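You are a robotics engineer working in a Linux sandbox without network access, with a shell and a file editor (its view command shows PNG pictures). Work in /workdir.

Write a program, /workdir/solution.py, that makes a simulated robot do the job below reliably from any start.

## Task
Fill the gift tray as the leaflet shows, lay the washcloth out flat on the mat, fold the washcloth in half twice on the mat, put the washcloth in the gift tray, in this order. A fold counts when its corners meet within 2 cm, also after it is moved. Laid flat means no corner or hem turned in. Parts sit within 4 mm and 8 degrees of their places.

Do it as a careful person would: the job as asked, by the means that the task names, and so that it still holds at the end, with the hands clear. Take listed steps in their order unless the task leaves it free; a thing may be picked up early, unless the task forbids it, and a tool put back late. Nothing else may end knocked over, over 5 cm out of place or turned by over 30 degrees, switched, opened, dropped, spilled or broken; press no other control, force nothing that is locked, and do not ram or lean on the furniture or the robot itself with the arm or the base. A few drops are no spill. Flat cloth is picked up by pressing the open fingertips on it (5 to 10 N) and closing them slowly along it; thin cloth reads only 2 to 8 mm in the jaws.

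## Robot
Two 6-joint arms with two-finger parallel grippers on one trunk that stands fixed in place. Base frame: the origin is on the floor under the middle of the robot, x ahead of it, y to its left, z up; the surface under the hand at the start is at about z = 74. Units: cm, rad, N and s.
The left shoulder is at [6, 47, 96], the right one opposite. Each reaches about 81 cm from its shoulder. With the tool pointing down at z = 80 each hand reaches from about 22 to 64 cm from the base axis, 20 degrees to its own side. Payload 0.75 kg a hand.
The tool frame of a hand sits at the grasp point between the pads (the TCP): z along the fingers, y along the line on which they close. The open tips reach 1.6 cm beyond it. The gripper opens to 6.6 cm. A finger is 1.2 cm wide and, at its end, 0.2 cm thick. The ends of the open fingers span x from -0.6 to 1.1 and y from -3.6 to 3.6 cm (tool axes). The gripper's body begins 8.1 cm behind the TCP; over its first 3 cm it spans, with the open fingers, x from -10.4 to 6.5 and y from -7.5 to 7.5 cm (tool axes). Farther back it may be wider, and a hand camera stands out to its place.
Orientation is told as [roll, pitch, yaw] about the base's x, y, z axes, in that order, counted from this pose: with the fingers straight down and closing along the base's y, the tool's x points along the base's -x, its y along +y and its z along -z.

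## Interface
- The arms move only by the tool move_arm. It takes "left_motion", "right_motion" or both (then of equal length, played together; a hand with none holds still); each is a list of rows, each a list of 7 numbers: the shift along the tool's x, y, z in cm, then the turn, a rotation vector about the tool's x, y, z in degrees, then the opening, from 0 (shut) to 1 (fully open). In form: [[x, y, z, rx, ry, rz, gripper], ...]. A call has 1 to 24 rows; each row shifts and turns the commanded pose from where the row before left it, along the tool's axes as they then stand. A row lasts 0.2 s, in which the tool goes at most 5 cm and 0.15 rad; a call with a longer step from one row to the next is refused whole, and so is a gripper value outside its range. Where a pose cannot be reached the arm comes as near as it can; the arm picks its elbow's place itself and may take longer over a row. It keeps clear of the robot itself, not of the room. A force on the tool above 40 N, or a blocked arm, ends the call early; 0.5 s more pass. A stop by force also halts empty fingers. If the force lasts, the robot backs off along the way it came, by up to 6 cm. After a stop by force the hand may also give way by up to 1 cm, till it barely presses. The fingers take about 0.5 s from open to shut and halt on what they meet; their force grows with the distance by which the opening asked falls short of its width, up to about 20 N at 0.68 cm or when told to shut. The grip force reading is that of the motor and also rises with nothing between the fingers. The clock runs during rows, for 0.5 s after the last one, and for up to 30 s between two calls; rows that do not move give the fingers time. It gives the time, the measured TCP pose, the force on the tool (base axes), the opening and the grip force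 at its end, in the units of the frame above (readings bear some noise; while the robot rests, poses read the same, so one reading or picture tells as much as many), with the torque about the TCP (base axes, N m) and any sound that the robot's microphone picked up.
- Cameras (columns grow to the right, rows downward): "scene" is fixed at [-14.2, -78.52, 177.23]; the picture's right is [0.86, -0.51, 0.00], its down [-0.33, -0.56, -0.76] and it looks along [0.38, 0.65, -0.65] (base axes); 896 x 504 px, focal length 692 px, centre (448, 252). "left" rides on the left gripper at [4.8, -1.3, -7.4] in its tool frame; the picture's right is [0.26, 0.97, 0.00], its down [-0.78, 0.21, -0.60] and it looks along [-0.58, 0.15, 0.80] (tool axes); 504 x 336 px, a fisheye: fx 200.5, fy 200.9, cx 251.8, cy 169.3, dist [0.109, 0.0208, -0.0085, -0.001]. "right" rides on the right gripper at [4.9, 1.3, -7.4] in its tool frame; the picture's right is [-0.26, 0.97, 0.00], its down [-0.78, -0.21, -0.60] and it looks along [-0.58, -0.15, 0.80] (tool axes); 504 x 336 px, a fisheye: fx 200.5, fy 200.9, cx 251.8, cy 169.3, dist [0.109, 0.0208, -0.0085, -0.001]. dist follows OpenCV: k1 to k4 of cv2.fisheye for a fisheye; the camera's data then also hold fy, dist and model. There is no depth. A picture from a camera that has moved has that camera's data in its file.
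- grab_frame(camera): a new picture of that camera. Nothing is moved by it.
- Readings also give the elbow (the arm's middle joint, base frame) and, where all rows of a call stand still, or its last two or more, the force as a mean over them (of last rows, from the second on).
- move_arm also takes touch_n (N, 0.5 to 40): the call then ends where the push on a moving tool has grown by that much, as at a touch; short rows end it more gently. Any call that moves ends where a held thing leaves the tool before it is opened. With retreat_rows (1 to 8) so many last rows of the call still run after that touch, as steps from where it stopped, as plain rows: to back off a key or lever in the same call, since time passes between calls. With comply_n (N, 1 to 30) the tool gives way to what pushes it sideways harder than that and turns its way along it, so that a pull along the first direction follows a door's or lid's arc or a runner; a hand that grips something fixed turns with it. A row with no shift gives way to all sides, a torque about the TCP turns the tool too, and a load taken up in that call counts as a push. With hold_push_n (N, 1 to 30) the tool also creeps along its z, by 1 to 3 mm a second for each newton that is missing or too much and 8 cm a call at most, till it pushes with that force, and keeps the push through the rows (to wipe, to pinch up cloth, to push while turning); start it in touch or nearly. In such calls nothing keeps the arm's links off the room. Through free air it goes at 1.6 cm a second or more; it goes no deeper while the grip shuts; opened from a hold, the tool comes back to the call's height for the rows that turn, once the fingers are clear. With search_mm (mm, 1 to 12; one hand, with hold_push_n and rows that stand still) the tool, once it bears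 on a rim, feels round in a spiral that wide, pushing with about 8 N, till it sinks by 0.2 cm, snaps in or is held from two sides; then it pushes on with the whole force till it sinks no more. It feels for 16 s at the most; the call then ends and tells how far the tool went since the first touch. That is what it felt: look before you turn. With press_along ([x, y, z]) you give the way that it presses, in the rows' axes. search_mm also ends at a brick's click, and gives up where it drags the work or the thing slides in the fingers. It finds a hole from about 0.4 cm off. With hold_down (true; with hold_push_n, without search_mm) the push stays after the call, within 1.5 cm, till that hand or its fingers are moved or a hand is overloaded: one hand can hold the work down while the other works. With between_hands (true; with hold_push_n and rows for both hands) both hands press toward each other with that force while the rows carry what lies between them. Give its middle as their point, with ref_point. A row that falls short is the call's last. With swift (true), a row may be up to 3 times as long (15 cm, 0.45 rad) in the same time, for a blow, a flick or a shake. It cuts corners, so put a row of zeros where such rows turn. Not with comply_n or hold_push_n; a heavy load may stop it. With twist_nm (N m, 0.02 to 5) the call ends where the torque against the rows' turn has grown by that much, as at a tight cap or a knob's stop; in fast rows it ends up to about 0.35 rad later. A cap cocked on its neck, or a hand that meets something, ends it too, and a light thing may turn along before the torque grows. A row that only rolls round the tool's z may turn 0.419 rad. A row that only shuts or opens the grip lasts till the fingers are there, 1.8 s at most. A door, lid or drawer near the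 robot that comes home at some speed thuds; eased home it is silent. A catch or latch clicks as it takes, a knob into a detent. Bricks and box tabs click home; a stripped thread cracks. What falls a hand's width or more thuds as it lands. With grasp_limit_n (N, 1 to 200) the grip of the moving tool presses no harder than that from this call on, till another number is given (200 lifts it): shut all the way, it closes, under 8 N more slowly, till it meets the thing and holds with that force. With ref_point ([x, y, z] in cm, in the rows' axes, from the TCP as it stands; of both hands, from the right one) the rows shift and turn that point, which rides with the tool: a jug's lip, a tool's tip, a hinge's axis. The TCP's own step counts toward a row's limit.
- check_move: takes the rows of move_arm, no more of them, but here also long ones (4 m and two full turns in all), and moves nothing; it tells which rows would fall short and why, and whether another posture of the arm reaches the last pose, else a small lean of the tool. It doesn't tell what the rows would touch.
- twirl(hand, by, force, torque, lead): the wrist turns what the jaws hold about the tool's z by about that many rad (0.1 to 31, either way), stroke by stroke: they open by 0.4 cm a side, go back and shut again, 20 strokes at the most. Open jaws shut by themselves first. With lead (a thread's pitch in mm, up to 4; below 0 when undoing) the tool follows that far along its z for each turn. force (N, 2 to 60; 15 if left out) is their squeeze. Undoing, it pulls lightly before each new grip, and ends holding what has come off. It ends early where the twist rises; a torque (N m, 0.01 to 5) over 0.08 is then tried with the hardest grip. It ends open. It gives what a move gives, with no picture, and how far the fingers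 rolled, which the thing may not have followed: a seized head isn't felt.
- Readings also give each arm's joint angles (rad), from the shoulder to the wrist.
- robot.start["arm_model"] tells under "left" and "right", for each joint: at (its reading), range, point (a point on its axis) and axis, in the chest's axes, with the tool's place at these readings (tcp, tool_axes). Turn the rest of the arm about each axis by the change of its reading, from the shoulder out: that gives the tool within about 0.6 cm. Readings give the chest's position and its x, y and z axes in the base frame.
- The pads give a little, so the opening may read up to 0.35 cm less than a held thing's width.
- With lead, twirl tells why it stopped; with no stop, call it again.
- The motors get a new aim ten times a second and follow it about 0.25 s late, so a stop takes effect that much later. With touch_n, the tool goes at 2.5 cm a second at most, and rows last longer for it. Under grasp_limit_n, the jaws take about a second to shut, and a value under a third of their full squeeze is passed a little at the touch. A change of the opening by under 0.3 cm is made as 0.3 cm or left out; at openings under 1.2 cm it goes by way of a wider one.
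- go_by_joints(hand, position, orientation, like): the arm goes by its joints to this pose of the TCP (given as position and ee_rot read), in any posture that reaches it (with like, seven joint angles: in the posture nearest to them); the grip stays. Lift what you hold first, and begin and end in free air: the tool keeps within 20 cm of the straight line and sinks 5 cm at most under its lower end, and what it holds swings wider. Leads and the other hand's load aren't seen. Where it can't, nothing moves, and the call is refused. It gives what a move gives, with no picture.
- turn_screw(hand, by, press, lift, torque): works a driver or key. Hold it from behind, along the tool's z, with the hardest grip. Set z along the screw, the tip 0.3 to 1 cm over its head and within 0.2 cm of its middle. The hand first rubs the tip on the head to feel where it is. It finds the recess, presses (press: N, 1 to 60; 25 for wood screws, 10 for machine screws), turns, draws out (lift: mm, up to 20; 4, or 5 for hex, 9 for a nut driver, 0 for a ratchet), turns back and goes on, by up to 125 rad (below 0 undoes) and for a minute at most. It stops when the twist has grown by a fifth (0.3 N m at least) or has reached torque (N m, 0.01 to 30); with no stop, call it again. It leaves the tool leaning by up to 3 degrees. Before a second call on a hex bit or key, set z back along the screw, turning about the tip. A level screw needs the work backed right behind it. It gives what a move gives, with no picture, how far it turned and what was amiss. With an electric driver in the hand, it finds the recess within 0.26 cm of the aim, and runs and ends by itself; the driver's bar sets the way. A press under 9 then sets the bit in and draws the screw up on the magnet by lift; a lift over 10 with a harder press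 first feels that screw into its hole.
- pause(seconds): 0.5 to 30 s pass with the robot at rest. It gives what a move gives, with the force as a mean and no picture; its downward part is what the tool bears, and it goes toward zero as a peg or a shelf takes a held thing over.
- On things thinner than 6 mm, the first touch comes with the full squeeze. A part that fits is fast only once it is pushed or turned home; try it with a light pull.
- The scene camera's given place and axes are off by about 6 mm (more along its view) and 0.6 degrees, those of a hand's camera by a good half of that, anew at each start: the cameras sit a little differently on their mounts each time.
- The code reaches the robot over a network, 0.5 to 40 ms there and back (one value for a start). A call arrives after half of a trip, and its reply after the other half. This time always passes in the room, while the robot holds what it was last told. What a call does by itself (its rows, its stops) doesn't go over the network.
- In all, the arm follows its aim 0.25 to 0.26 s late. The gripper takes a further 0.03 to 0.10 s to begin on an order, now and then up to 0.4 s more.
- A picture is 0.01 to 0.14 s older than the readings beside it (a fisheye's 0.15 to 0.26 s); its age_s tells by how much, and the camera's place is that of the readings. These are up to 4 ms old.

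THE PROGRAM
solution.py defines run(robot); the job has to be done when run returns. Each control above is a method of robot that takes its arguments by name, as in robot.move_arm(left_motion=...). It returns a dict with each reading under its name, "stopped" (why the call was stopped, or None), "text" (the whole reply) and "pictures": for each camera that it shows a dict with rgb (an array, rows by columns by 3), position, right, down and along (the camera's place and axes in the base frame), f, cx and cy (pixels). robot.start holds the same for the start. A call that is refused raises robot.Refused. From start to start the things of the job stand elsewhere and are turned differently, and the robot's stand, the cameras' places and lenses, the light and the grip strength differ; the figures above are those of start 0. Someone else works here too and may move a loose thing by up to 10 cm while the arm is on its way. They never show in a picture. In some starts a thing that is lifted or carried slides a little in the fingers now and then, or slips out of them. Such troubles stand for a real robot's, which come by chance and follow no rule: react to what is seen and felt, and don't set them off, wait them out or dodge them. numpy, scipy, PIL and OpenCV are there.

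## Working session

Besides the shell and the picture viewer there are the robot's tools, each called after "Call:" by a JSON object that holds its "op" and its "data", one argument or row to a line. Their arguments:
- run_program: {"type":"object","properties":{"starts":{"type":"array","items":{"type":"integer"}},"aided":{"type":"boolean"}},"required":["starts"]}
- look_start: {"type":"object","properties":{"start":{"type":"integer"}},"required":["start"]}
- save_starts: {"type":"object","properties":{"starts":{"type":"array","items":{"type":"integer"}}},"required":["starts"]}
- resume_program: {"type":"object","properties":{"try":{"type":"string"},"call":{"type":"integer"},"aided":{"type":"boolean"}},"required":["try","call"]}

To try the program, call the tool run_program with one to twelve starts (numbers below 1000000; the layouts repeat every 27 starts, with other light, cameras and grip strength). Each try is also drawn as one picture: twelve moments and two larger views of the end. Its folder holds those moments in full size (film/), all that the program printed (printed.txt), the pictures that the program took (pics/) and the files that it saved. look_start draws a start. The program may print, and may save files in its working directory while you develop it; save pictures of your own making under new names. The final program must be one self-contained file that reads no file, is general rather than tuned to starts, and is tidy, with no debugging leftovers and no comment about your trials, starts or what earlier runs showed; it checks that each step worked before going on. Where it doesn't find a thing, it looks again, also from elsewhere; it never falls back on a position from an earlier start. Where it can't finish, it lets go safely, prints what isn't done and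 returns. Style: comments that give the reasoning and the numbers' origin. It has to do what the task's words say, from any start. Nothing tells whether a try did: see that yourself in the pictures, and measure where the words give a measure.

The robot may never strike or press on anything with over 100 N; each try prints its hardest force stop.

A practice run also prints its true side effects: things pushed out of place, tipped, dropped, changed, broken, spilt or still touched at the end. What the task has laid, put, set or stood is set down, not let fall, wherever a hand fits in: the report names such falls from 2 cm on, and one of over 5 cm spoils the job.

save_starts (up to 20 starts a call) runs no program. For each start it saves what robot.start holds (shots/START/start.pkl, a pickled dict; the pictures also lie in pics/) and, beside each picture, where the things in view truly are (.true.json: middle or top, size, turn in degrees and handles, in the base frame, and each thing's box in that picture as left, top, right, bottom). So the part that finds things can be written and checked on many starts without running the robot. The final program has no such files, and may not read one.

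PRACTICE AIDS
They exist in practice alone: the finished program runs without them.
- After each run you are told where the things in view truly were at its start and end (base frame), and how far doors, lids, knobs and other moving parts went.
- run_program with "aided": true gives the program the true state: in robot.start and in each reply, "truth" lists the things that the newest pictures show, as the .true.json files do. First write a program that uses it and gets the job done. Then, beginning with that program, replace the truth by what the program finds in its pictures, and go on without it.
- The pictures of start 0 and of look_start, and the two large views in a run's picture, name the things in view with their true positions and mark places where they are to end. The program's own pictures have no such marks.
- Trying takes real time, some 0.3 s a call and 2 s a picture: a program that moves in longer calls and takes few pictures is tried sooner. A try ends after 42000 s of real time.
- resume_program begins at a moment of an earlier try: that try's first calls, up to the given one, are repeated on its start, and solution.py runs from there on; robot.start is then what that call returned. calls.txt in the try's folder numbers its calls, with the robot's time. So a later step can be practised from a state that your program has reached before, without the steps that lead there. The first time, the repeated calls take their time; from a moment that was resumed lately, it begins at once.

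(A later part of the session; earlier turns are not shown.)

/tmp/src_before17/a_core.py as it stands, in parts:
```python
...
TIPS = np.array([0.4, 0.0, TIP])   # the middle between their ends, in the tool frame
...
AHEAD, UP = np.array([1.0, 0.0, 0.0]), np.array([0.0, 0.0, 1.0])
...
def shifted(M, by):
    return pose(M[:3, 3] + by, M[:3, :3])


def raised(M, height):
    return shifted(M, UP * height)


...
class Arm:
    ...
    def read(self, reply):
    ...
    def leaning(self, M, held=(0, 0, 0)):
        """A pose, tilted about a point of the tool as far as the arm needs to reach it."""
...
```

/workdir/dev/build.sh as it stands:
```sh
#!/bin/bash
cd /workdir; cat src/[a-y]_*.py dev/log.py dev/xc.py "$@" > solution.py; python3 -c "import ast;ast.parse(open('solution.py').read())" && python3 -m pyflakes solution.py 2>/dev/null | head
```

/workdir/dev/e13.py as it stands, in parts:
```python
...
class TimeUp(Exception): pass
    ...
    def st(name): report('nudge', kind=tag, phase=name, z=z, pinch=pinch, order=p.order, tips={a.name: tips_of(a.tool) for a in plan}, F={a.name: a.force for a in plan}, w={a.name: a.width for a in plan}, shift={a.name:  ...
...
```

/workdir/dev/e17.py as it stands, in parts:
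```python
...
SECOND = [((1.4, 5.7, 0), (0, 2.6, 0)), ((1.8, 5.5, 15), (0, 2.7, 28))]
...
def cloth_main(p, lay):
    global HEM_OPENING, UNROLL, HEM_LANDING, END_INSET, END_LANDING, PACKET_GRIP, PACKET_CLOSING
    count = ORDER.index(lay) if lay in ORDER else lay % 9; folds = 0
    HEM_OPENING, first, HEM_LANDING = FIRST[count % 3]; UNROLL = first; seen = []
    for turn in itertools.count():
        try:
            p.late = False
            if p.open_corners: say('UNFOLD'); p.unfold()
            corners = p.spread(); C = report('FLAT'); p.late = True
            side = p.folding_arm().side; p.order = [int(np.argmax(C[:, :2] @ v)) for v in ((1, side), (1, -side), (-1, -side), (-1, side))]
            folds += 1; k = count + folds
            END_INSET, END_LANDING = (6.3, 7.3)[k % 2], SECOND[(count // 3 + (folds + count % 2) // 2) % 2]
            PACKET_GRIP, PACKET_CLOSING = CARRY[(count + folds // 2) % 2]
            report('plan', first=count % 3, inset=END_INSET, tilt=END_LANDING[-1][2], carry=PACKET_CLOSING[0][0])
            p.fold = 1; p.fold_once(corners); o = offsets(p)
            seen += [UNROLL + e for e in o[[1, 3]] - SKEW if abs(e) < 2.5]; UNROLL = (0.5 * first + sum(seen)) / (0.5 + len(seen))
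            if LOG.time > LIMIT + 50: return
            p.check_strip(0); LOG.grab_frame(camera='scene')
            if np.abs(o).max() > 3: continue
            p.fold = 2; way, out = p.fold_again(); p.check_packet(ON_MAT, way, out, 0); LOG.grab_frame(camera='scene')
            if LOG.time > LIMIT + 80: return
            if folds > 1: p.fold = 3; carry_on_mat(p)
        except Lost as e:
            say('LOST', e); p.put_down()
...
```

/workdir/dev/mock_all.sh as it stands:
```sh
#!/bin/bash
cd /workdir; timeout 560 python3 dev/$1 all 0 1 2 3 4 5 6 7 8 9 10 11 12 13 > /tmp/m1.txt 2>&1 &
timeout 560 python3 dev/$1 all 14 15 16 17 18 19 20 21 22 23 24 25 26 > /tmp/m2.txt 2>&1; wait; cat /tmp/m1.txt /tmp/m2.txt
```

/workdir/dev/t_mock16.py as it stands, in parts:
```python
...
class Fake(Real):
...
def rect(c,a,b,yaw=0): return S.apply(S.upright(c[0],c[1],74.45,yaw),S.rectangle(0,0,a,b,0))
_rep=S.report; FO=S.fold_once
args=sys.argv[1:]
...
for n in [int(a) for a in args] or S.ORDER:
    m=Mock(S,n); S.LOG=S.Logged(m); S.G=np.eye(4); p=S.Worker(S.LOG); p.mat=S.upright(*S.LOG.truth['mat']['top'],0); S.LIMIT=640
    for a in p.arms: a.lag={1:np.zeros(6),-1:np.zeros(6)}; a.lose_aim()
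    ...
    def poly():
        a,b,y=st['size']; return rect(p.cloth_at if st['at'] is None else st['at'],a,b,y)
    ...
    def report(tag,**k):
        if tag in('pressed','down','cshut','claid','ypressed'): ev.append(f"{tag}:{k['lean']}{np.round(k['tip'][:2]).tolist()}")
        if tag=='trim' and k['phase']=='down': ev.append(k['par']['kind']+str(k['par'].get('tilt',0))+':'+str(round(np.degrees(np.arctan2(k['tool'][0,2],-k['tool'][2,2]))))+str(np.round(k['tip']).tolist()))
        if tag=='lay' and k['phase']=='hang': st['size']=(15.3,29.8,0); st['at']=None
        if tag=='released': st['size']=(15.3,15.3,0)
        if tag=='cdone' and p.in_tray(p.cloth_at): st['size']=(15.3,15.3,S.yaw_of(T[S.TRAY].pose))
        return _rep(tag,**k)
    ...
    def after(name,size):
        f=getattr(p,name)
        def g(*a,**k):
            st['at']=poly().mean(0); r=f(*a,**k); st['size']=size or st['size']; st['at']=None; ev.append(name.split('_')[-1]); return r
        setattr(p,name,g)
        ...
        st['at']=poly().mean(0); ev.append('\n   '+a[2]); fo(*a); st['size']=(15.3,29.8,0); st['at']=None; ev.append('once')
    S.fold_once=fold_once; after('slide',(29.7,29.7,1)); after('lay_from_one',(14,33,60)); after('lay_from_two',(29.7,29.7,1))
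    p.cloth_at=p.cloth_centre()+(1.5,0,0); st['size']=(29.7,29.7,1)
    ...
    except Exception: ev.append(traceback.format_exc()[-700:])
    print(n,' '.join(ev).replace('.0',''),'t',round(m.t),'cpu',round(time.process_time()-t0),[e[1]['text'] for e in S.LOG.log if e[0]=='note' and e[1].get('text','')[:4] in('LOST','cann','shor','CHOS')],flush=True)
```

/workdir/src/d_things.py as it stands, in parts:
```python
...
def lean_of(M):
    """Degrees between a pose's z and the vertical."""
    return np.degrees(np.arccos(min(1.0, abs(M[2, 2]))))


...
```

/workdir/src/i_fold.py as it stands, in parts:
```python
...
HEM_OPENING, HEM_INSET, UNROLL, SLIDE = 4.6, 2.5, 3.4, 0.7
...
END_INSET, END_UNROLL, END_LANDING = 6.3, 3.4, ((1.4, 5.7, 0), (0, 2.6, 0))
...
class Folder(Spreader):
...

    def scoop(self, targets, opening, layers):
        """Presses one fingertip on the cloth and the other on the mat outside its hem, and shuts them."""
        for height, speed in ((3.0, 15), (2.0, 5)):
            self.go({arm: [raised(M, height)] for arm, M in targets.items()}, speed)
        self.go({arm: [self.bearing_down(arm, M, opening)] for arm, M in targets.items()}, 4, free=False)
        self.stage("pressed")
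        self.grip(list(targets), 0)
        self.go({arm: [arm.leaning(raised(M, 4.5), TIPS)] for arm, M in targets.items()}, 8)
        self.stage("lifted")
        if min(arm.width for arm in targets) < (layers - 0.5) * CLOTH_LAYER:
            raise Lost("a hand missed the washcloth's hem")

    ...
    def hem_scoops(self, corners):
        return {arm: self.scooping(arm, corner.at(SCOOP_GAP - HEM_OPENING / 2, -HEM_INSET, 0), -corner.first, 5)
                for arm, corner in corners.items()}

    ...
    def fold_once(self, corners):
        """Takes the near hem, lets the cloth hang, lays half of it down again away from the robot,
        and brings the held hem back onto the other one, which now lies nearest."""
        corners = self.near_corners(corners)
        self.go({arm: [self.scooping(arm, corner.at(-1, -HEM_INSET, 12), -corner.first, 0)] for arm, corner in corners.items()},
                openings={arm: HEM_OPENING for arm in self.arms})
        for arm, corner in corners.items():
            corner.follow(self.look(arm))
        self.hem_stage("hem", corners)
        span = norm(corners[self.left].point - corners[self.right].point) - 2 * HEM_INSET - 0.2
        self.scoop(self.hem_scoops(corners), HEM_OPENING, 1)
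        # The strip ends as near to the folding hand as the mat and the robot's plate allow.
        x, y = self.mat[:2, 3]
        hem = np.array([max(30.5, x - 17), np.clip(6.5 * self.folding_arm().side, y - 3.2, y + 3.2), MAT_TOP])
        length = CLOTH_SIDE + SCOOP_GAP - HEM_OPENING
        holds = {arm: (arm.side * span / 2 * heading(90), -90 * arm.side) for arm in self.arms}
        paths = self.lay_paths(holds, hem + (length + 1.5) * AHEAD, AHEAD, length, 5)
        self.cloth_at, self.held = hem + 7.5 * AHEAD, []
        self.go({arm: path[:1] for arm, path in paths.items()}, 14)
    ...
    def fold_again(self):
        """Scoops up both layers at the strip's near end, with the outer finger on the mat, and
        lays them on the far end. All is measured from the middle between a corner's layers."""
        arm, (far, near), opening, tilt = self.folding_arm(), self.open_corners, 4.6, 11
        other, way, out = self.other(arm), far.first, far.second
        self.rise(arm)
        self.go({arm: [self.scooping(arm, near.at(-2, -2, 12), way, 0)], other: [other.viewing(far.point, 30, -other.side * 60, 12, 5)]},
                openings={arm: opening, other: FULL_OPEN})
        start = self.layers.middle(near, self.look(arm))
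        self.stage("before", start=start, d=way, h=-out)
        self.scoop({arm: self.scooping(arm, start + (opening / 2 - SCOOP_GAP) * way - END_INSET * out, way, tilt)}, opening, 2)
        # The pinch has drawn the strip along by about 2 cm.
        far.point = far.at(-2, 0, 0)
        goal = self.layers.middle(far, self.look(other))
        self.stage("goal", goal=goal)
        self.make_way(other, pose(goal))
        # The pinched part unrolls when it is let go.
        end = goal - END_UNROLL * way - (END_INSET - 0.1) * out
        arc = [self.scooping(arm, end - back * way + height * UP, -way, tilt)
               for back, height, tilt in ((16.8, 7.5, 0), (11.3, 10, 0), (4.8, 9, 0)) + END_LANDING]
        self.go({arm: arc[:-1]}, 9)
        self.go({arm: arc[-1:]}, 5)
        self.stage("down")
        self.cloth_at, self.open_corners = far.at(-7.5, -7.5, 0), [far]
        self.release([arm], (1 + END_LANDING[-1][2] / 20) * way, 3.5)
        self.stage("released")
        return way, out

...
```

```bash
cd /workdir; python3 - <<'E'
def sub(f,a,b):
    s=open(f).read(); assert s.count(a)==1,(f,a,s.count(a)); open(f,'w').write(s.replace(a,b))
f='src/i_fold.py'
sub(f,'def scoop(self, targets, opening, layers):','def scoop(self, targets, inward, opening, layers):')
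sub(f,'arm.leaning(raised(M, 4.5), TIPS)','arm.leaning(shifted(M, inward + 4.5 * UP), TIPS)')
sub(f,'self.scoop(self.hem_scoops(corners), HEM_OPENING, 1)','self.scoop(self.hem_scoops(corners), AHEAD, HEM_OPENING, 1)')
sub(f,'way, tilt)}, opening, 2)','way, tilt)}, way, opening, 2)')
sub('dev/e17.py',"END_INSET, END_LANDING = (6.3, 7.3)[k % 2], SECOND[(count // 3 + (folds + count % 2) // 2) % 2]","END_INSET = (6.0, 7.2)[k % 2]")
s=open('dev/t_mock16.py').read()
s=s.replace("_rep=S.report; FO=S.fold_once","_rep=S.report")
a=s.index("    fo=FO"); b=s.index("after('slide'")
s=s[:a]+"    fo=p.fold_once\n    def fold_once(*a):\n        st['at']=poly().mean(0); ev.append('\\n   '); fo(*a); st['size']=(15.3,29.8,0); st['at']=None; ev.append('once')\n    p.fold_once=fold_once; "+s[b:]
s=s.replace("if tag=='lay' and k['phase']=='hang':","if tag in('hdown','hlook','hang','hem'): ev.append(tag+str([int(round(S.lean_of(M))) for M in k['tools']])+str(np.round(k['tip']).tolist()))\n        if tag=='hang':")
s=s.replace("('LOST','cann','shor','CHOS')","('LOST','cann','shor','CHOS','foll','visi')")
open('dev/t_mock17.py','w').write(s)
E
dev/build.sh dev/e17.py; dev/mock_all.sh t_mock17.py | cut -c1-420 | awk 'NR%1==0' | head -120
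```

```text
0 mat 39,9 slide 
    hem[0, 0][28, 18, 86] pressed:5[28, 18] hang[0, 0][27, 19, 103] hlook[0, 4][47, 19, 85] hlook[0, 0][39, 18, 83] hdown[0, 0][34, 18, 76] once pressed:11[38, 20] down:10[38, -5] one two 
    hem[0, 0][28, 18, 86] pressed:5[28, 18] hang[0, 0][27, 19, 103] hlook[0, 4][47, 19, 85] hlook[0, 0][39, 19, 83] hdown[0, 0][35, 18, 76] once pressed:11[37, 20] down:8[37, -5] cshut:26[33, -5] claid:25[33, -5] one two 
    hem[0, 0][28, 18, 86] pressed:5[28, 18] hang[0, 0][27, 19, 103] hlook[0, 4][47, 19, 85] hlook[0, 0][40, 19, 83] hdown[0, 0][35, 18, 76] once pressed:11[38, 20] down:10[38, -5] cshut:26[33, -5] claid:25[33, -5] one two 
    hem[0, 0][28, 18, 86] pressed:5[28, 18] hang[0, 0][27, 19, 103] hlook[0, 4][47, 19, 85] hlook[0, 0][40, 19, 83] hdown[0, 0][35, 18, 76] once pressed:11[37, 20] down:8[37, -5] cshut:26[32, -5] claid:25[32, -5] one two 
    hem[0, 0][28, 18, 86] pressed:5[28, 18] hang[0, 0][27, 19, 103] hlook[0, 4][47, 19, 85] hlook[0, 0][40, 19, 83] hdown[0, 0][35, 18, 76] once pressed:11[38, 20] down:10[38, -5] cshut:26[32, -5] claid:25[32, -5] one two 
    hem[0, 0][28, 18, 86] pressed:5[28, 18] hang[0, 0][27, 19, 103] hlook[0, 4][47, 19, 85] hlook[0, 0][40, 19, 83] hdown[0, 0][36, 18, 76] once pressed:11[37, 20] down:8[37, -5] cshut:26[33, -5] claid:25[33, -5] t 673 cpu 28 ['vision off left [-0.67  0.03  0.  ]', 'vision off right [-0.68 -0.03  0.  ]', 'vision off left [-0.79  0.02  0.  ]', 'vision off right [-0.75 -0.03  0.  ]', 'vision off left [-0.67  0.03  0.  
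1 mat 44,-6 
    hem[0, 0][30, -16, 86] pressed:5[30, -16] hang[0, 0][27, -19, 103] hlook[0, 4][47, -19, 85] hlook[0, 0][39, -18, 83] hdown[28, 28][34, -18, 76] once pressed:11[37, -20] down:8[37, 5] one two 
    hem[0, 0][28, -16, 86] pressed:5[28, -16] hang[0, 0][27, -19, 103] hlook[0, 4][47, -19, 85] hlook[0, 0][39, -19, 83] hdown[28, 28][35, -18, 76] once pressed:11[38, -20] down:10[38, 5] cshut:26[32, 5] claid:25[32, 5] one two 
    hem[0, 0][28, -16, 86] pressed:5[28, -16] hang[0, 0][27, -19, 103] hlook[0, 4][47, -19, 85] hlook[0, 0][40, -19, 83] hdown[28, 28][35, -18, 76] once pressed:11[37, -20] down:8[37, 5] cshut:26[32, 5] claid:25[32, 5] one two 
    hem[0, 0][28, -16, 86] pressed:5[28, -16] hang[0, 0][27, -19, 103] hlook[0, 4][47, -19, 85] hlook[0, 0][40, -19, 83] hdown[28, 28][35, -18, 76] once pressed:11[38, -20] down:10[38, 5] cshut:26[33, 5] claid:25[33, 5] one two 
    hem[0, 0][28, -16, 86] pressed:5[28, -16] hang[0, 0][27, -19, 103] hlook[0, 4][47, -19, 85] hlook[0, 0][40, -19, 83] hdown[28, 28][35, -18, 76] once pressed:11[37, -20] down:8[37, 5] cshut:26[33, 5] claid:25[33, 5] one two 
    hem[0, 0][28, -16, 86] pressed:5[28, -16] hang[0, 0][27, -19, 103] hlook[0, 4][47, -19, 85] hlook[0, 0][40, -19, 83] hdown[28, 28][36, -18, 76] once pressed:11[38, -20] down:10[38, 5] cshut:26[32, 5] claid:25[32, 5] t 646 cpu 24 ['vision off left [-0.68  0.03  0.  ]', 'vision off right [-0.67 -0.03  0.  ]', 'vision off left [-0.76  0.03  0.  ]', 'vision off right [-0.79 -0.02  0.  ]', 'vision off left [-0.68  0.0
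2 mat 39,-1 slide 
    hem[0, 0][28, -13, 86] pressed:5[28, -13] hang[0, 0][27, -16, 104] hlook[0, 4][48, -16, 85] hlook[0, 0][37, -16, 83] hdown[0, 0][33, -16, 76] once pressed:11[38, -18] down:16[38, 7] one two 
    hem[0, 0][28, -13, 86] pressed:5[28, -13] hang[0, 0][27, -16, 104] hlook[0, 4][48, -16, 85] hlook[0, 0][38, -16, 83] hdown[0, 0][33, -16, 76] once pressed:11[37, -18] down:14[37, 7] cshut:26[33, 7] claid:25[33, 7] one two 
    hem[0, 0][28, -13, 86] pressed:5[28, -13] hang[0, 0][27, -16, 104] hlook[0, 4][48, -16, 85] hlook[0, 0][39, -16, 83] hdown[0, 0][34, -16, 76] once pressed:11[38, -18] down:16[38, 7] cshut:26[33, 7] claid:25[33, 7] one two 
    hem[0, 0][28, -13, 86] pressed:5[28, -13] hang[0, 0][27, -16, 104] hlook[0, 4][48, -16, 85] hlook[0, 0][39, -16, 83] hdown[0, 0][34, -16, 76] once pressed:11[37, -18] down:14[37, 7] cshut:26[32, 7] claid:25[32, 7] one two 
    hem[0, 0][28, -13, 86] pressed:5[28, -13] hang[0, 0][27, -16, 104] hlook[0, 4][48, -16, 85] hlook[0, 0][39, -16, 83] hdown[0, 0][34, -16, 76] once pressed:11[38, -18] down:16[38, 7] cshut:26[32, 7] claid:25[32, 7] one two 
    hem[0, 0][28, -13, 86] pressed:5[28, -13] hang[0, 0][27, -16, 104] hlook[0, 4][48, -16, 85] hlook[0, 0][39, -16, 83] hdown[0, 0][34, -16, 76] once pressed:11[37, -18] down:14[37, 7] cshut:26[33, 7] claid:25[33, 7] t 657 cpu 26 ['vision off left [-0.66  0.03  0.  ]', 'vision off right [-0.65 -0.03  0.  ]', 'vision off left [-0.78  0.04  0.  ]', 'vision off right [-0.81 -0.02  0.  ]', 'vision off left [-0.66  0.03 
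3 mat 39,-1 slide 
    hem[0, 0][28, -13, 86] pressed:5[28, -13] hang[0, 0][27, -16, 103] hlook[0, 0][47, -16, 85] hlook[0, 0][39, -16, 83] hdown[0, 0][34, -16, 76] once pressed:11[37, -18] down:14[37, 7] one two 
    hem[0, 0][28, -13, 86] pressed:5[28, -13] hang[0, 0][27, -16, 103] hlook[0, 0][47, -16, 85] hlook[0, 0][39, -16, 83] hdown[0, 0][35, -16, 76] once pressed:11[38, -18] down:16[38, 7] cshut:26[32, 7] claid:25[32, 7] one two 
    hem[0, 0][28, -13, 86] pressed:5[28, -13] hang[0, 0][27, -16, 103] hlook[0, 0][47, -16, 85] hlook[0, 0][40, -16, 83] hdown[0, 0][35, -16, 76] once pressed:11[37, -18] down:14[37, 7] cshut:26[32, 7] claid:25[32, 7] one two 
    hem[0, 0][28, -13, 86] pressed:5[28, -13] hang[0, 0][27, -16, 103] hlook[0, 0][47, -16, 85] hlook[0, 0][40, -16, 83] hdown[0, 0][35, -16, 76] once pressed:11[38, -18] down:16[38, 7] cshut:26[33, 7] claid:25[33, 7] one two 
    hem[0, 0][28, -13, 86] pressed:5[28, -13] hang[0, 0][27, -16, 103] hlook[0, 0][47, -16, 85] hlook[0, 0][40, -16, 83] hdown[0, 0][35, -16, 76] once pressed:11[37, -18] down:14[37, 7] cshut:26[33, 7] claid:25[33, 7] one two 
    hem[0, 0][28, -13, 86] pressed:5[28, -13] hang[0, 0][27, -16, 103] hlook[0, 0][47, -16, 85] hlook[0, 0][40, -16, 83] hdown[0, 0][36, -16, 76] once pressed:11[38, -18] down:16[38, 7] cshut:26[32, 7] claid:25[32, 7] t 655 cpu 25 ['vision off left [-0.67  0.03  0.  ]', 'vision off right [-0.67 -0.03  0.  ]', 'vision off left [-0.76  0.03  0.  ]', 'vision off right [-0.79 -0.02  0.  ]', 'vision off left [-0.67  0.03 
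4 mat 49,9 
    hem[0, 0][34, 18, 86] pressed:5[34, 18] hang[0, 0][29, 19, 103] hlook[0, 8][49, 19, 85] hlook[0, 0][41, 18, 83] hdown[0, 0][36, 18, 76] once pressed:11[40, 20] down:12[40, -5] one two 
    hem[0, 0][33, 18, 86] pressed:5[33, 18] hang[0, 0][29, 19, 103] hlook[0, 8][49, 19, 85] hlook[0, 0][41, 19, 83] hdown[0, 0][36, 18, 76] once pressed:11[39, 20] down:12[39, -5] cshut:26[35, -5] claid:25[35, -5] one two 
    hem[0, 0][33, 18, 86] pressed:5[33, 18] hang[0, 0][29, 19, 103] hlook[0, 8][49, 19, 85] hlook[0, 0][42, 19, 83] hdown[0, 0][37, 18, 76] once pressed:11[40, 20] down:12[40, -5] cshut:26[35, -5] claid:25[35, -5] one two 
    hem[0, 0][33, 18, 86] pressed:5[33, 18] hang[0, 0][29, 19, 103] hlook[0, 8][49, 19, 85] hlook[0, 0][42, 19, 83] hdown[0, 0][37, 18, 76] once pressed:11[39, 20] down:12[39, -5] cshut:26[34, -5] claid:25[34, -5] one two 
    hem[0, 0][33, 18, 86] pressed:5[33, 18] hang[0, 0][29, 19, 103] hlook[0, 8][49, 19, 85] hlook[0, 0][42, 19, 83] hdown[0, 0][37, 18, 76] once pressed:11[40, 20] down:12[40, -5] cshut:26[34, -5] claid:25[34, -5] one two 
    hem[0, 0][33, 18, 86] pressed:5[33, 18] hang[0, 0][29, 19, 103] hlook[0, 8][49, 19, 85] hlook[0, 0][42, 19, 83] hdown[0, 0][37, 18, 76] once pressed:11[39, 20] down:12[39, -5] cshut:26[35, -5] claid:25[35, -5] t 661 cpu 28 ['vision off left [-0.67  0.03  0.  ]', 'vision off right [-0.68 -0.04  0.  ]', 'vision off left [-0.79  0.02  0.  ]', 'vision off right [-0.76 -0.04  0.  ]', 'vision off left [-0.67  0.03  0. 
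5 mat 39,-1 slide 
    hem[0, 0][28, -13, 86] pressed:5[28, -13] hang[0, 0][27, -16, 104] hlook[0, 2][48, -16, 85] hlook[0, 0][37, -16, 83] hdown[0, 0][33, -16, 76] once pressed:11[37, -18] down:14[37, 7] one two 
    hem[0, 0][28, -13, 86] pressed:5[28, -13] hang[0, 0][27, -16, 104] hlook[0, 2][48, -16, 85] hlook[0, 0][38, -16, 83] hdown[0, 0][33, -16, 76] once pressed:11[38, -18] down:16[38, 7] cshut:26[32, 7] claid:25[32, 7] one two 
    hem[0, 0][28, -13, 86] pressed:5[28, -13] hang[0, 0][27, -16, 104] hlook[0, 2][48, -16, 85] hlook[0, 0][39, -16, 83] hdown[0, 0][34, -16, 76] once pressed:11[37, -18] down:14[37, 7] cshut:26[32, 7] claid:25[32, 7] one two 
    hem[0, 0][28, -13, 86] pressed:5[28, -13] hang[0, 0][27, -16, 104] hlook[0, 2][48, -16, 85] hlook[0, 0][39, -16, 83] hdown[0, 0][34, -16, 76] once pressed:11[38, -18] down:16[38, 7] cshut:26[33, 7] claid:25[33, 7] one two 
    hem[0, 0][28, -13, 86] pressed:5[28, -13] hang[0, 0][27, -16, 104] hlook[0, 2][48, -16, 85] hlook[0, 0][39, -16, 83] hdown[0, 0][34, -16, 76] once pressed:11[37, -18] down:14[37, 7] cshut:26[33, 7] claid:25[33, 7] one two 
    hem[0, 0][28, -13, 86] pressed:5[28, -13] hang[0, 0][27, -16, 104] hlook[0, 2][48, -16, 85] hlook[0, 0][39, -16, 83] hdown[0, 0][34, -16, 76] once pressed:11[38, -18] down:16[38, 7] cshut:26[32, 7] claid:25[32, 7] t 657 cpu 27 ['vision off left [-0.66  0.03  0.  ]', 'vision off right [-0.65 -0.03  0.  ]', 'vision off left [-0.77  0.04  0.  ]', 'vision off right [-0.81 -0.02  0.  ]', 'vision off left [-0.66  0.03 
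6 mat 39,-1 slide 
    hem[0, 0][28, -13, 86] pressed:5[28, -13] hang[0, 0][27, -16, 103] hlook[0, 0][47, -16, 85] hlook[0, 0][39, -16, 83] hdown[0, 0][34, -16, 76] once pressed:11[38, -18] down:16[38, 7] one two 
    hem[0, 0][28, -13, 86] pressed:5[28, -13] hang[0, 0][27, -16, 103] hlook[0, 0][47, -16, 85] hlook[0, 0][39, -16, 83] hdown[0, 0][35, -16, 76] once pressed:11[37, -18] down:14[37, 7] cshut:26[33, 7] claid:25[33, 7] one two 
    hem[0, 0][28, -13, 86] pressed:5[28, -13] hang[0, 0][27, -16, 103] hlook[0, 0][47, -16, 85] hlook[0, 0][40, -16, 83] hdown[0, 0][35, -16, 76] once pressed:11[38, -18] down:16[38, 7] cshut:26[33, 7] claid:25[33, 7] one two 
    hem[0, 0][28, -13, 86] pressed:5[28, -13] hang[0, 0][27, -16, 103] hlook[0, 0][47, -16, 85] hlook[0, 0][40, -16, 83] hdown[0, 0][35, -16, 76] once pressed:11[37, -18] down:14[37, 7] cshut:26[32, 7] claid:25[32, 7] one two 
    hem[0, 0][28, -13, 86] pressed:5[28, -13] hang[0, 0][27, -16, 103] hlook[0, 0][47, -16, 85] hlook[0, 0][40, -16, 83] hdown[0, 0][35, -16, 76] once pressed:11[38, -18] down:16[38, 7] cshut:26[32, 7] claid:25[32, 7] one two 
    hem[0, 0][28, -13, 86] pressed:5[28, -13] hang[0, 0][27, -16, 103] hlook[0, 0][47, -16, 85] hlook[0, 0][40, -16, 83] hdown[0, 0][36, -16, 76] once pressed:11[37, -18] down:14[37, 7] cshut:26[33, 7] claid:25[33, 7] t 655 cpu 19 ['vision off left [-0.67  0.03  0.  ]', 'vision off right [-0.67 -0.03  0.  ]', 'vision off left [-0.75  0.03  0.  ]', 'vision off right [-0.79 -0.02  0.  ]', 'vision off left [-0.67  0.03 
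7 mat 39,-21 slide 
    hem[0, 4][28, -31, 86] pressed:5[28, -31] hang[0, 18][27, -30, 103] hlook[0, 28][47, -30, 85] hlook[0, 14][39, -30, 83] two 
    hem[0, 4][28, -31, 86] pressed:5[28, -31] hang[0, 18][27, -30, 103] hlook[0, 28][47, -30, 85] hlook[0, 14][39, -30, 83] two 
    hem[0, 4][28, -31, 86] pressed:5[28, -31] hang[0, 18][27, -30, 103] hlook[0, 28][47, -30, 85] hlook[0, 14][39, -30, 83] two 
    hem[0, 4][28, -31, 86] pressed:5[28, -31] hang[0, 18][27, -30, 103] hlook[0, 28][47, -30, 85] hlook[0, 14][39, -30, 83] two 
    hem[0, 4][28, -31, 86] pressed:5[28, -31] hang[0, 18][27, -30, 103] hlook[0, 28][47, -30, 85] hlook[0, 14][39, -30, 83] two 
    hem[0, 4][28, -31, 86] pressed:5[28, -31] hang[0, 18][27, -30, 103] hlook[0, 28][47, -30, 85] hlook[0, 14][39, -30, 83] two 
    hem[0, 4][28, -31, 86] pressed:5[28, -31] hang[0, 18][27, -30, 103] hlook[0, 28][47, -30, 85] hlook[0, 14][39, -30, 83] two 
    hem[0, 4][28, -31, 86] pressed:5[28, -31] hang[0, 18][27, -30, 103] hlook[0, 28][47, -30, 85] hlook[0, 14][39, -30, 83] two 
    hem[0, 4][28, -31, 86] pressed:5[28, -31] hang[0, 18][27, -30, 103] hlook[0, 28][47, -30, 85] hlook[0, 14][39, -30, 83] two 
    hem[0, 4][28, -31, 86] pressed:5[28, -31] hang[0, 18][27, -30, 103] hlook[0, 28][47, -30, 85] hlook[0, 14][39, -30, 83] two 
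    hem[0, 4][28, -31, 86] pressed:5[28, -31] hang[0, 18][27, -30, 103] hlook[0, 28][47, -30, 85] hlook[0, 14][39, -30, 83] two 
    hem[0, 4][28, -31, 86] pressed:5[28, -31] hang[0, 18][27, -30, 103] hlook[0, 28][47, -30, 85] hlook[0, 14][39, -30, 83] two 
    hem[0, 4][28, -31, 86] pressed:5[28, -31] hang[0, 18][27, -30, 103] hlook[0, 28][47, -30, 85] hlook[0, 14][39, -30, 83] two t 665 cpu 21 ['follow failed left', 'vision off right [-0.67 -0.03  0.  ]', 'vision off left [-0.82  0.06  0.  ]', 'vision off right [-0.78 -0.07  0.  ]', 'LOST the right hand cannot reach [ 33. -29.  78.]', 'follow failed left', 'vision off right [-0.67 -0.03  0.  ]', 'vision off left [-0.8
8 mat 39,-11 slide 
    hem[0, 0][28, -21, 86] pressed:5[28, -21] hang[0, 0][27, -20, 104] hlook[0, 10][48, -20, 85] hlook[0, 0][37, -20, 83] hdown[0, 0][33, -19, 76] once pressed:11[38, -22] down:8[38, 4] one two 
    hem[0, 0][28, -21, 86] pressed:5[28, -21] hang[0, 0][27, -20, 104] hlook[0, 10][48, -20, 85] hlook[0, 0][38, -20, 83] hdown[0, 0][33, -19, 76] once pressed:11[37, -22] down:6[37, 4] cshut:26[33, 3] claid:25[33, 3] one two 
    hem[0, 0][28, -21, 86] pressed:5[28, -21] hang[0, 0][27, -20, 104] hlook[0, 10][48, -20, 85] hlook[0, 0][38, -20, 83] hdown[0, 0][34, -20, 76] once pressed:11[38, -22] down:8[38, 4] cshut:26[33, 3] claid:25[33, 3] one two 
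    hem[0, 0][28, -21, 86] pressed:5[28, -21] hang[0, 0][27, -20, 104] hlook[0, 10][48, -20, 85] hlook[0, 0][39, -20, 83] hdown[0, 0][34, -20, 76] once pressed:11[37, -22] down:6[37, 4] cshut:26[32, 3] claid:25[32, 3] one two 
    hem[0, 0][28, -21, 86] pressed:5[28, -21] hang[0, 0][27, -20, 104] hlook[0, 10][48, -20, 85] hlook[0, 0][39, -20, 83] hdown[0, 0][34, -20, 76] once pressed:11[38, -22] down:8[38, 4] cshut:26[32, 3] claid:25[32, 3] one two 
    hem[0, 0][28, -21, 86] pressed:5[28, -21] hang[0, 0][27, -20, 104] hlook[0, 10][48, -20, 85] hlook[0, 0][39, -20, 83] hdown[0, 0][34, -20, 76] once pressed:11[37, -22] down:6[37, 4] cshut:26[33, 3] claid:25[33, 3] t 662 cpu 20 ['follow failed left', 'vision off right [-0.66 -0.03  0.  ]', 'vision off left [-0.83  0.03  0.  ]', 'vision off right [-0.8  -0.08  0.  ]', 'follow failed left', 'vision off right [-0.66 
9 mat 39,-11 slide 
    hem[0, 0][28, -21, 86] pressed:5[28, -21] hang[0, 0][27, -20, 103] hlook[0, 8][47, -20, 85] hlook[0, 0][39, -20, 83] hdown[0, 0][34, -20, 76] once pressed:11[38, -22] down:8[38, 4] one two 
    hem[0, 0][28, -21, 86] pressed:5[28, -21] hang[0, 0][27, -20, 103] hlook[0, 8][47, -20, 85] hlook[0, 0][39, -20, 83] hdown[0, 0][35, -20, 76] once pressed:11[37, -22] down:6[37, 4] cshut:26[33, 3] claid:25[33, 3] one two 
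    hem[0, 0][28, -21, 86] pressed:5[28, -21] hang[0, 0][27, -20, 103] hlook[0, 8][47, -20, 85] hlook[0, 0][40, -20, 83] hdown[0, 0][35, -20, 76] once pressed:11[38, -22] down:8[38, 4] cshut:26[33, 3] claid:25[33, 3] one two 
    hem[0, 0][28, -21, 86] pressed:5[28, -21] hang[0, 0][27, -20, 103] hlook[0, 8][47, -20, 85] hlook[0, 0][40, -20, 83] hdown[0, 0][35, -20, 76] once pressed:11[37, -22] down:6[37, 4] cshut:26[32, 3] claid:25[32, 3] one two 
    hem[0, 0][28, -21, 86] pressed:5[28, -21] hang[0, 0][27, -20, 103] hlook[0, 8][47, -20, 85] hlook[0, 0][40, -20, 83] hdown[0, 0][35, -20, 76] once pressed:11[38, -22] down:8[38, 4] cshut:26[32, 3] claid:25[32, 3] one two 
    hem[0, 0][28, -21, 86] pressed:5[28, -21] hang[0, 0][27, -20, 103] hlook[0, 8][47, -20, 85] hlook[0, 0][40, -20, 83] hdown[0, 0][36, -20, 76] once pressed:11[37, -22] down:6[37, 4] cshut:26[33, 3] claid:25[33, 3] t 661 cpu 22 ['vision off left [-0.68  0.04  0.  ]', 'vision off right [-0.67 -0.03  0.  ]', 'vision off left [-0.76  0.03  0.  ]', 'vision off right [-0.79 -0.02  0.  ]', 'vision off left [-0.68  0.04  
10 mat 39,-6 slide 
    hem[0, 0][28, -16, 86] pressed:5[28, -16] hang[0, 0][27, -19, 103] hlook[0, 4][47, -19, 85] hlook[0, 0][39, -18, 83] hdown[28, 28][34, -18, 76] once pressed:11[37, -20] down:8[37, 5] one two 
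    hem[0, 0][28, -16, 86] pressed:5[28, -16] hang[0, 0][27, -19, 103] hlook[0, 4][47, -19, 85] hlook[0, 0][39, -19, 83] hdown[28, 28][35, -18, 76] once pressed:11[38, -20] down:10[38, 5] cshut:26[32, 5] claid:25[32, 5] one two 
    hem[0, 0][28, -16, 86] pressed:5[28, -16] hang[0, 0][27, -19, 103] hlook[0, 4][47, -19, 85] hlook[0, 0][40, -19, 83] hdown[28, 28][35, -18, 76] once pressed:11[37, -20] down:8[37, 5] cshut:26[32, 5] claid:25[32, 5] one two 
    hem[0, 0][28, -16, 86] pressed:5[28, -16] hang[0, 0][27, -19, 103] hlook[0, 4][47, -19, 85] hlook[0, 0][40, -19, 83] hdown[28, 28][35, -18, 76] once pressed:11[38, -20] down:10[38, 5] cshut:26[33, 5] claid:25[33, 5] one two 
    hem[0, 0][28, -16, 86] pressed:5[28, -16] hang[0, 0][27, -19, 103] hlook[0, 4][47, -19, 85] hlook[0, 0][40, -19, 83] hdown[28, 28][35, -18, 76] once pressed:11[37, -20] down:8[37, 5] cshut:26[33, 5] claid:25[33, 5] one two 
    hem[0, 0][28, -16, 86] pressed:5[28, -16] hang[0, 0][27, -19, 103] hlook[0, 4][47, -19, 85] hlook[0, 0][40, -19, 83] hdown[28, 28][36, -18, 76] once pressed:11[38, -20] down:10[38, 5] cshut:26[32, 5] claid:25[32, 5] t 658 cpu 22 ['vision off left [-0.68  0.03  0.  ]', 'vision off right [-0.67 -0.03  0.  ]', 'vision off left [-0.76  0.03  0.  ]', 'vision off right [-0.79 -0.02  0.  ]', 'vision off left [-0.68  0.0
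11 mat 39,-11 slide 
    hem[0, 0][28, -21, 86] pressed:5[28, -21] hang[0, 0][27, -20, 104] hlook[0, 10][48, -20, 85] hlook[0, 0][37, -20, 83] hdown[0, 0][33, -19, 76] once pressed:11[38, -22] down:8[38, 4] one two 
    hem[0, 0][28, -21, 86] pressed:5[28, -21] hang[0, 0][27, -20, 104] hlook[0, 10][48, -20, 85] hlook[0, 0][38, -20, 83] hdown[0, 0][33, -19, 76] once pressed:11[37, -22] down:6[37, 4] cshut:26[33, 3] claid:25[33, 3] one two 
    hem[0, 0][28, -21, 86] pressed:5[28, -21] hang[0, 0][27, -20, 104] hlook[0, 10][48, -20, 85] hlook[0, 0][38, -20, 83] hdown[0, 0][34, -20, 76] once pressed:11[38, -22] down:8[38, 4] cshut:26[33, 3] claid:25[33, 3] one two 
    hem[0, 0][28, -21, 86] pressed:5[28, -21] hang[0, 0][27, -20, 104] hlook[0, 10][48, -20, 85] hlook[0, 0][39, -20, 83] hdown[0, 0][34, -20, 76] once pressed:11[37, -22] down:6[37, 4] cshut:26[32, 3] claid:25[32, 3] one two 
    hem[0, 0][28, -21, 86] pressed:5[28, -21] hang[0, 0][27, -20, 104] hlook[0, 10][48, -20, 85] hlook[0, 0][39, -20, 83] hdown[0, 0][34, -20, 76] once pressed:11[38, -22] down:8[38, 4] cshut:26[32, 3] claid:25[32, 3] one two 
    hem[0, 0][28, -21, 86] pressed:5[28, -21] hang[0, 0][27, -20, 104] hlook[0, 10][48, -20, 85] hlook[0, 0][39, -20, 83] hdown[0, 0][34, -20, 76] once pressed:11[37, -22] down:6[37, 4] cshut:26[33, 3] claid:25[33, 3] t 662 cpu 27 ['follow failed left', 'vision off right [-0.66 -0.03  0.  ]', 'vision off left [-0.83  0.03  0.  ]', 'vision off right [-0.8  -0.07  0.  ]', 'follow failed left', 'vision off right [-0.66 
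12 mat 49,-11 
    hem[0, 0][34, -21, 86] pressed:5[34, -21] hang[0, 0][29, -20, 104] hlook[0, 14][50, -20, 85] hlook[0, 0][39, -20, 83] hdown[0, 0][35, -19, 76] once pressed:11[40, -22] down:10[40, 4] one two 
    hem[0, 0][33, -21, 86] pressed:5[32, -21] hang[0, 0][29, -20, 104] hlook[0, 14][50, -20, 85] hlook[0, 0][40, -20, 83] hdown[0, 0][35, -19, 76] once pressed:11[39, -22] down:8[39, 4] cshut:26[35, 3] claid:25[35, 3] one two 
    hem[0, 0][33, -21, 86] pressed:5[32, -21] hang[0, 0][29, -20, 104] hlook[0, 14][50, -20, 85] hlook[0, 0][40, -20, 83] hdown[0, 0][36, -20, 76] once pressed:11[40, -22] down:10[40, 4] cshut:26[35, 3] claid:25[35, 3] one two 
    hem[0, 0][33, -21, 86] pressed:5[32, -21] hang[0, 0][29, -20, 104] hlook[0, 14][50, -20, 85] hlook[0, 0][41, -20, 83] hdown[0, 0][36, -20, 76] once pressed:11[39, -22] down:8[39, 4] cshut:26[34, 3] claid:25[34, 3] one two 
    hem[0, 0][33, -21, 86] pressed:5[32, -21] hang[0, 0][29, -20, 104] hlook[0, 14][50, -20, 85] hlook[0, 0][41, -20, 83] hdown[0, 0][36, -20, 76] once pressed:11[40, -22] down:10[40, 4] cshut:26[34, 3] claid:25[34, 3] one two 
    hem[0, 0][33, -21, 86] pressed:5[32, -21] hang[0, 0][29, -20, 104] hlook[0, 14][50, -20, 85] hlook[0, 0][41, -20, 83] hdown[0, 0][36, -20, 76] once pressed:11[39, -22] down:8[39, 4] cshut:26[35, 3] claid:25[35, 3] t 649 cpu 24 ['follow failed left', 'vision off right [-0.66 -0.03  0.  ]', 'vision off left [-0.83  0.03  0.  ]', 'vision off right [-0.8  -0.07  0.  ]', 'follow failed left', 'vision off right [-0.66 
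13 mat 44,4 
    hem[0, 0][29, 13, 86] pressed:5[30, 13] hang[0, 0][27, 19, 103] hlook[0, 4][47, 19, 85] hlook[0, 0][39, 18, 83] hdown[28, 28][34, 18, 76] once pressed:11[38, 20] down:10[38, -5] one two 
    hem[0, 0][28, 13, 86] pressed:5[28, 13] hang[0, 0][27, 19, 103] hlook[0, 4][47, 19, 85] hlook[0, 0][39, 19, 83] hdown[28, 28][35, 18, 76] once pressed:11[37, 20] down:8[37, -5] cshut:26[33, -5] claid:25[33, -5] one two 
    hem[0, 0][28, 13, 86] pressed:5[28, 13] hang[0, 0][27, 19, 103] hlook[0, 4][47, 19, 85] hlook[0, 0][40, 19, 83] hdown[28, 28][35, 18, 76] once pressed:11[38, 20] down:10[38, -5] cshut:26[33, -5] claid:25[33, -5] one two 
    hem[0, 0][28, 13, 86] pressed:5[28, 13] hang[0, 0][27, 19, 103] hlook[0, 4][47, 19, 85] hlook[0, 0][40, 19, 83] hdown[28, 28][35, 18, 76] once pressed:11[37, 20] down:8[37, -5] cshut:26[32, -5] claid:25[32, -5] one two 
    hem[0, 0][28, 13, 86] pressed:5[28, 13] hang[0, 0][27, 19, 103] hlook[0, 4][47, 19, 85] hlook[0, 0][40, 19, 83] hdown[28, 28][35, 18, 76] once pressed:11[38, 20] down:10[38, -5] cshut:26[32, -5] claid:25[32, -5] one two 
    hem[0, 0][28, 13, 86] pressed:5[28, 13] hang[0, 0][27, 19, 103] hlook[0, 4][47, 19, 85] hlook[0, 0][40, 19, 83] hdown[28, 28][36, 18, 76] once pressed:11[37, 20] down:8[37, -5] cshut:26[33, -5] claid:25[33, -5] t 652 cpu 21 ['vision off left [-0.67  0.03  0.  ]', 'vision off right [-0.68 -0.03  0.  ]', 'vision off left [-0.78  0.02  0.  ]', 'vision off right [-0.76 -0.04  0.  ]', 'vision off left [-0.67  0.03  0.
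14 mat 39,-1 slide 
    hem[0, 0][28, -13, 86] pressed:5[28, -13] hang[0, 0][27, -16, 104] hlook[0, 2][48, -16, 85] hlook[0, 0][37, -16, 83] hdown[0, 0][33, -16, 76] once pressed:11[37, -18] down:14[37, 7] one two 
    hem[0, 0][28, -13, 86] pressed:5[28, -13] hang[0, 0][27, -16, 104] hlook[0, 2][48, -16, 85] hlook[0, 0][38, -16, 83] hdown[0, 0][33, -16, 76] once pressed:11[38, -18] down:16[38, 7] cshut:26[32, 7] claid:25[32, 7] one two 
    hem[0, 0][28, -13, 86] pressed:5[28, -13] hang[0, 0][27, -16, 104] hlook[0, 2][48, -16, 85] hlook[0, 0][39, -16, 83] hdown[0, 0][34, -16, 76] once pressed:11[37, -18] down:14[37, 7] cshut:26[32, 7] claid:25[32, 7] one two 
    hem[0, 0][28, -13, 86] pressed:5[28, -13] hang[0, 0][27, -16, 104] hlook[0, 2][48, -16, 85] hlook[0, 0][39, -16, 83] hdown[0, 0][34, -16, 76] once pressed:11[38, -18] down:16[38, 7] cshut:26[33, 7] claid:25[33, 7] one two 
    hem[0, 0][28, -13, 86] pressed:5[28, -13] hang[0, 0][27, -16, 104] hlook[0, 2][48, -16, 85] hlook[0, 0][39, -16, 83] hdown[0, 0][34, -16, 76] once pressed:11[37, -18] down:14[37, 7] cshut:26[33, 7] claid:25[33, 7] one two 
    hem[0, 0][28, -13, 86] pressed:5[28, -13] hang[0, 0][27, -16, 104] hlook[0, 2][48, -16, 85] hlook[0, 0][39, -16, 83] hdown[0, 0][34, -16, 76] once pressed:11[38, -18] down:16[38, 7] cshut:26[32, 7] claid:25[32, 7] t 656 cpu 28 ['vision off left [-0.66  0.03  0.  ]', 'vision off right [-0.66 -0.03  0.  ]', 'vision off left [-0.78  0.04  0.  ]', 'vision off right [-0.81 -0.02  0.  ]', 'vision off left [-0.66  0.03 
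15 mat 39,-1 slide 
    hem[0, 0][28, -13, 86] pressed:5[28, -13] hang[0, 0][27, -16, 103] hlook[0, 0][47, -16, 85] hlook[0, 0][39, -16, 83] hdown[28, 28][34, -16, 76] once pressed:11[37, -18] down:14[37, 7] one two 
    hem[0, 0][28, -13, 86] pressed:5[28, -13] hang[0, 0][27, -16, 103] hlook[0, 0][47, -16, 85] hlook[0, 0][39, -16, 83] hdown[28, 28][35, -16, 76] once pressed:11[38, -18] down:16[38, 7] cshut:26[32, 7] claid:25[32, 7] one two 
    hem[0, 0][28, -13, 86] pressed:5[28, -13] hang[0, 0][27, -16, 103] hlook[0, 0][47, -16, 85] hlook[0, 0][40, -16, 83] hdown[28, 28][35, -16, 76] once pressed:11[37, -18] down:14[37, 7] cshut:26[32, 7] claid:25[32, 7] one two 
    hem[0, 0][28, -13, 86] pressed:5[28, -13] hang[0, 0][27, -16, 103] hlook[0, 0][47, -16, 85] hlook[0, 0][40, -16, 83] hdown[28, 28][35, -16, 76] once pressed:11[38, -18] down:16[38, 7] cshut:26[33, 7] claid:25[33, 7] one two 
    hem[0, 0][28, -13, 86] pressed:5[28, -13] hang[0, 0][27, -16, 103] hlook[0, 0][47, -16, 85] hlook[0, 0][40, -16, 83] hdown[28, 28][35, -16, 76] once pressed:11[37, -18] down:14[37, 7] cshut:26[33, 7] claid:25[33, 7] one two 
    hem[0, 0][28, -13, 86] pressed:5[28, -13] hang[0, 0][27, -16, 103] hlook[0, 0][47, -16, 85] hlook[0, 0][40, -16, 83] hdown[28, 28][36, -16, 76] once pressed:11[38, -18] down:16[38, 7] cshut:26[32, 7] claid:25[32, 7] t 655 cpu 25 ['vision off left [-0.67  0.03  0.  ]', 'vision off right [-0.67 -0.03  0.  ]', 'vision off left [-0.76  0.03  0.  ]', 'vision off right [-0.79 -0.02  0.  ]', 'vision off left [-0.67  0.0
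16 mat 44,-6 
```

```bash
cd /workdir; sed -i 's/^ORDER = .*/ORDER = [9, 15, 17, 18, 20, 26, 7, 4, 12]/' dev/e17.py; dev/build.sh dev/e17.py; sed -i 's/S.LIMIT=640/S.LIMIT=200/' dev/t_mock17.py; python3 dev/t_mock17.py 7 4 12 26 20 | sed "s/'vision off[^']*',\?//g" | cut -c1-300; sed -n 1,60p dev/t_mock7b.py | cut -c1-220
```

```text
7 mat 39,-21 slide 
    hem[0, 4][28, -31, 86] pressed:5[28, -31] hang[0, 18][27, -30, 103] hlook[0, 28][47, -30, 85] hlook[0, 14][39, -30, 83] hdown[0, 8][34, -30, 76] once pressed:11[38, -32] down:0[38, -6] one two 
    hem[0, 4][28, -31, 86] pressed:5[28, -31] hang[0, 18][27, -30, 103] hlook[0, 28][47, -30, 85] hlook[0, 16][39, -30, 83] hdown[0, 8][35, -30, 76] once pressed:11[37, -32] down:0[37, -6] cshut:26[33, -7] claid:25[33, -7] one t 204 cpu 8 ['follow failed left',    'follow failed left',   ]
4 mat 49,9 
    hem[0, 0][34, 18, 86] pressed:5[34, 18] hang[0, 0][29, 19, 103] hlook[0, 8][49, 19, 85] hlook[0, 0][41, 18, 83] hdown[28, 28][36, 18, 76] once pressed:11[39, 20] down:12[39, -5] one two 
    hem[0, 0][33, 18, 86] pressed:5[33, 18] hang[0, 0][29, 19, 103] hlook[0, 8][49, 19, 85] hlook[0, 0][41, 19, 83] hdown[28, 28][36, 18, 76] once pressed:11[40, 20] down:12[40, -5] cshut:26[34, -5] claid:25[34, -5] one two t 226 cpu 7 [       ]
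12 mat 49,-11 
    hem[0, 0][34, -21, 86] pressed:5[34, -21] hang[0, 0][29, -20, 104] hlook[0, 14][50, -20, 85] hlook[0, 0][39, -20, 83] hdown[0, 0][35, -19, 76] once pressed:11[40, -22] down:10[40, 4] one two 
    hem[0, 0][33, -21, 86] pressed:5[32, -21] hang[0, 0][29, -20, 104] hlook[0, 14][50, -20, 85] hlook[0, 0][40, -20, 83] hdown[0, 0][35, -19, 76] once pressed:11[39, -22] down:8[39, 4] cshut:26[35, 3] claid:25[35, 3] one two t 220 cpu 7 ['follow failed left',    'follow failed left',   ]
26 mat 44,-6 
    hem[0, 0][30, -16, 86] pressed:5[29, -16] hang[0, 0][27, -19, 104] hlook[0, 8][48, -19, 85] hlook[0, 0][37, -18, 83] hdown[0, 0][33, -18, 76] once pressed:11[37, -20] down:8[37, 5] one two 
    hem[0, 0][28, -16, 86] pressed:5[28, -16] hang[0, 0][27, -19, 104] hlook[0, 8][48, -19, 85] hlook[0, 0][38, -18, 83] hdown[0, 0][33, -18, 76] once pressed:11[38, -20] down:10[38, 5] cshut:26[32, 5] claid:25[32, 5] one two t 220 cpu 6 [       ]
20 mat 39,-1 slide 
    hem[0, 0][28, -13, 86] pressed:5[28, -13] hang[0, 0][27, -16, 103] hlook[0, 0][47, -16, 85] hlook[0, 0][39, -16, 83] hdown[28, 28][34, -16, 76] once pressed:11[38, -18] down:16[38, 7] one two 
    hem[0, 0][28, -13, 86] pressed:5[28, -13] hang[0, 0][27, -16, 103] hlook[0, 0][47, -16, 85] hlook[0, 0][39, -16, 83] hdown[28, 28][35, -16, 76] once pressed:11[37, -18] down:14[37, 7] cshut:26[33, 7] claid:25[33, 7] one t 202 cpu 6 [       ]
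import sys,os,time; sys.path.insert(0,'/workdir/dev'); sys.path.insert(0,'/workdir'); os.chdir('/tmp')
import solution as S, numpy as np, traceback
from mock import Mock
from truth import truth
N=[int(a) for a in sys.argv[1:]] or range(27)
for n in N:
    m=Mock(S,n); S.LOG=S.Logged(m); S.G=np.eye(4); p=S.Packer(S.LOG); p.mat=S.upright(*S.LOG.truth['mat']['top'],0)
    for a in p.arms: a.lag={1:np.zeros(6),-1:np.zeros(6)}; a.lose_aim()
    T=p.things; missing=[sh.name for sh in T if S.TN[sh.name] not in S.LOG.truth]
    if missing: print(n,'missing',missing); continue
    for sh in (S.TRAY,S.INSERT,S.REST): T[sh].settle(S.tpose(sh.name),None)
    for sh in S.GIFTS: T[sh].settle(S.tpose(sh.name),T[S.TRAY])
    T[S.CARD].settle(S.tpose('card'),T[S.REST])
    w=S.LOG.truth.get('washcloth')
    if w: 
        import cv2
        hull=np.float32(w['corners'])[:,:2].copy(); g=S.level_grid((19,-70),(70,70),1.0,0).reshape(-1,3)
        g=g[[cv2.pointPolygonTest(hull,(float(x),float(y)),False)>0 for x,y,_ in g]]; p.cloth_points=np.vstack([g+[0,0,z] for z in (74.5,76,77.5)])
    def look(a):
        a.view=S.View(m.start['pictures'][a.name],a.tool@a.mount(),a); return a.view
    p.look=look; p.refit=lambda *a:True; p.find=lambda *a,**k:[]; p.spot=lambda *a,**k:True; p.seated=lambda *a:True
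    ev=[]
    close=p.close_on
    def co(arm,thing,g,limit=200):
        m.held[arm.name]=g.width-0.05
        ev.append(f'{arm.name[0]}:{thing.name[:6]}'+(f'/{g.cost:.1f}' if g.cost>0.4 else '')); return close(arm,thing,g,limit)
    p.close_on=co
    sd=p.set_down; p.set_down=lambda a,t,g:(ev.append(f'>{g[0,3]:.0f},{g[1,3]:.0f},{S.yaw_of(g):.0f}'),sd(a,t,g))
    po=p.shove; p.shove=lambda i,g:(ev.append(f'push {i.pose[0,3]:.1f}>{g[0,3]:.1f}'),po(i,g))
    lo=p.lookout
    def lk(a,t,h,mo):
        r=lo(a,t,h,mo); o=(S.inv(mo)@r)[:3,3]; ev.append(f'({o[0]:.0f},{o[1]:.0f}{"h" if o[2]>3 else ""})'); return r
    p.lookout=lk
    ev.append('shift '+str(p.tray_shift()[:2])); t0=time.process_time()
    LY=os.environ.get('LY')
    if LY:
        sh={'c':S.CANDLE,'b':S.BOTTLE,'l':S.BALM,'s':S.SOAP}[LY[0]]; pk=p.pack
        def pack(shape):
            if shape is sh and not hasattr(p,'done'):
                p.done=1; rng=np.random.default_rng(n+int(LY[2:] or 0)); 
                for _ in range(100):
                    loc=rng.uniform((-7,-10,0.5),(7,4,0.5)) if LY[1]=='t' else rng.uniform((-14,17,0),(14,22,0))
                    M=T[S.TRAY].pose@S.upright(*loc,rng.uniform(0,360))@sh.stances[-1]
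                    o=p.obstacles(T[sh]); o=o[o[:,2]>74.8]
                    if S.cdist(S.apply(M,sh.points),o).min()>0.3: break
                T[sh].settle(M,T[S.TRAY] if LY[1]=='t' else None); ev.clear(); ev.append(f'LYING {loc[:2].round()} at {M[:2,3].round()}')
                r=pk(shape); raise S.Trouble('done')
            return pk(shape)
        p.pack=pack
    p.drops=__import__("copy").copy({k:list(v) for k,v in S.DROPS.get(n,{}).items()}) if os.environ.get("DR") else {}
    try: p.fill_tray()
    except Exception as e: ev.append('EXC '+(repr(e) if isinstance(e,S.Trouble) else traceback.format_exc()[-600:]))
    print(n,' '.join(ev),'t',round(m.t),'cpu',round(time.process_time()-t0),[e[1]['text'] for e in S.LOG.log if e[0]=='note' and ('LOST' in e[1].get('text','') or 'fake' in e[1].get('text',''))][:8],flush=True)
```

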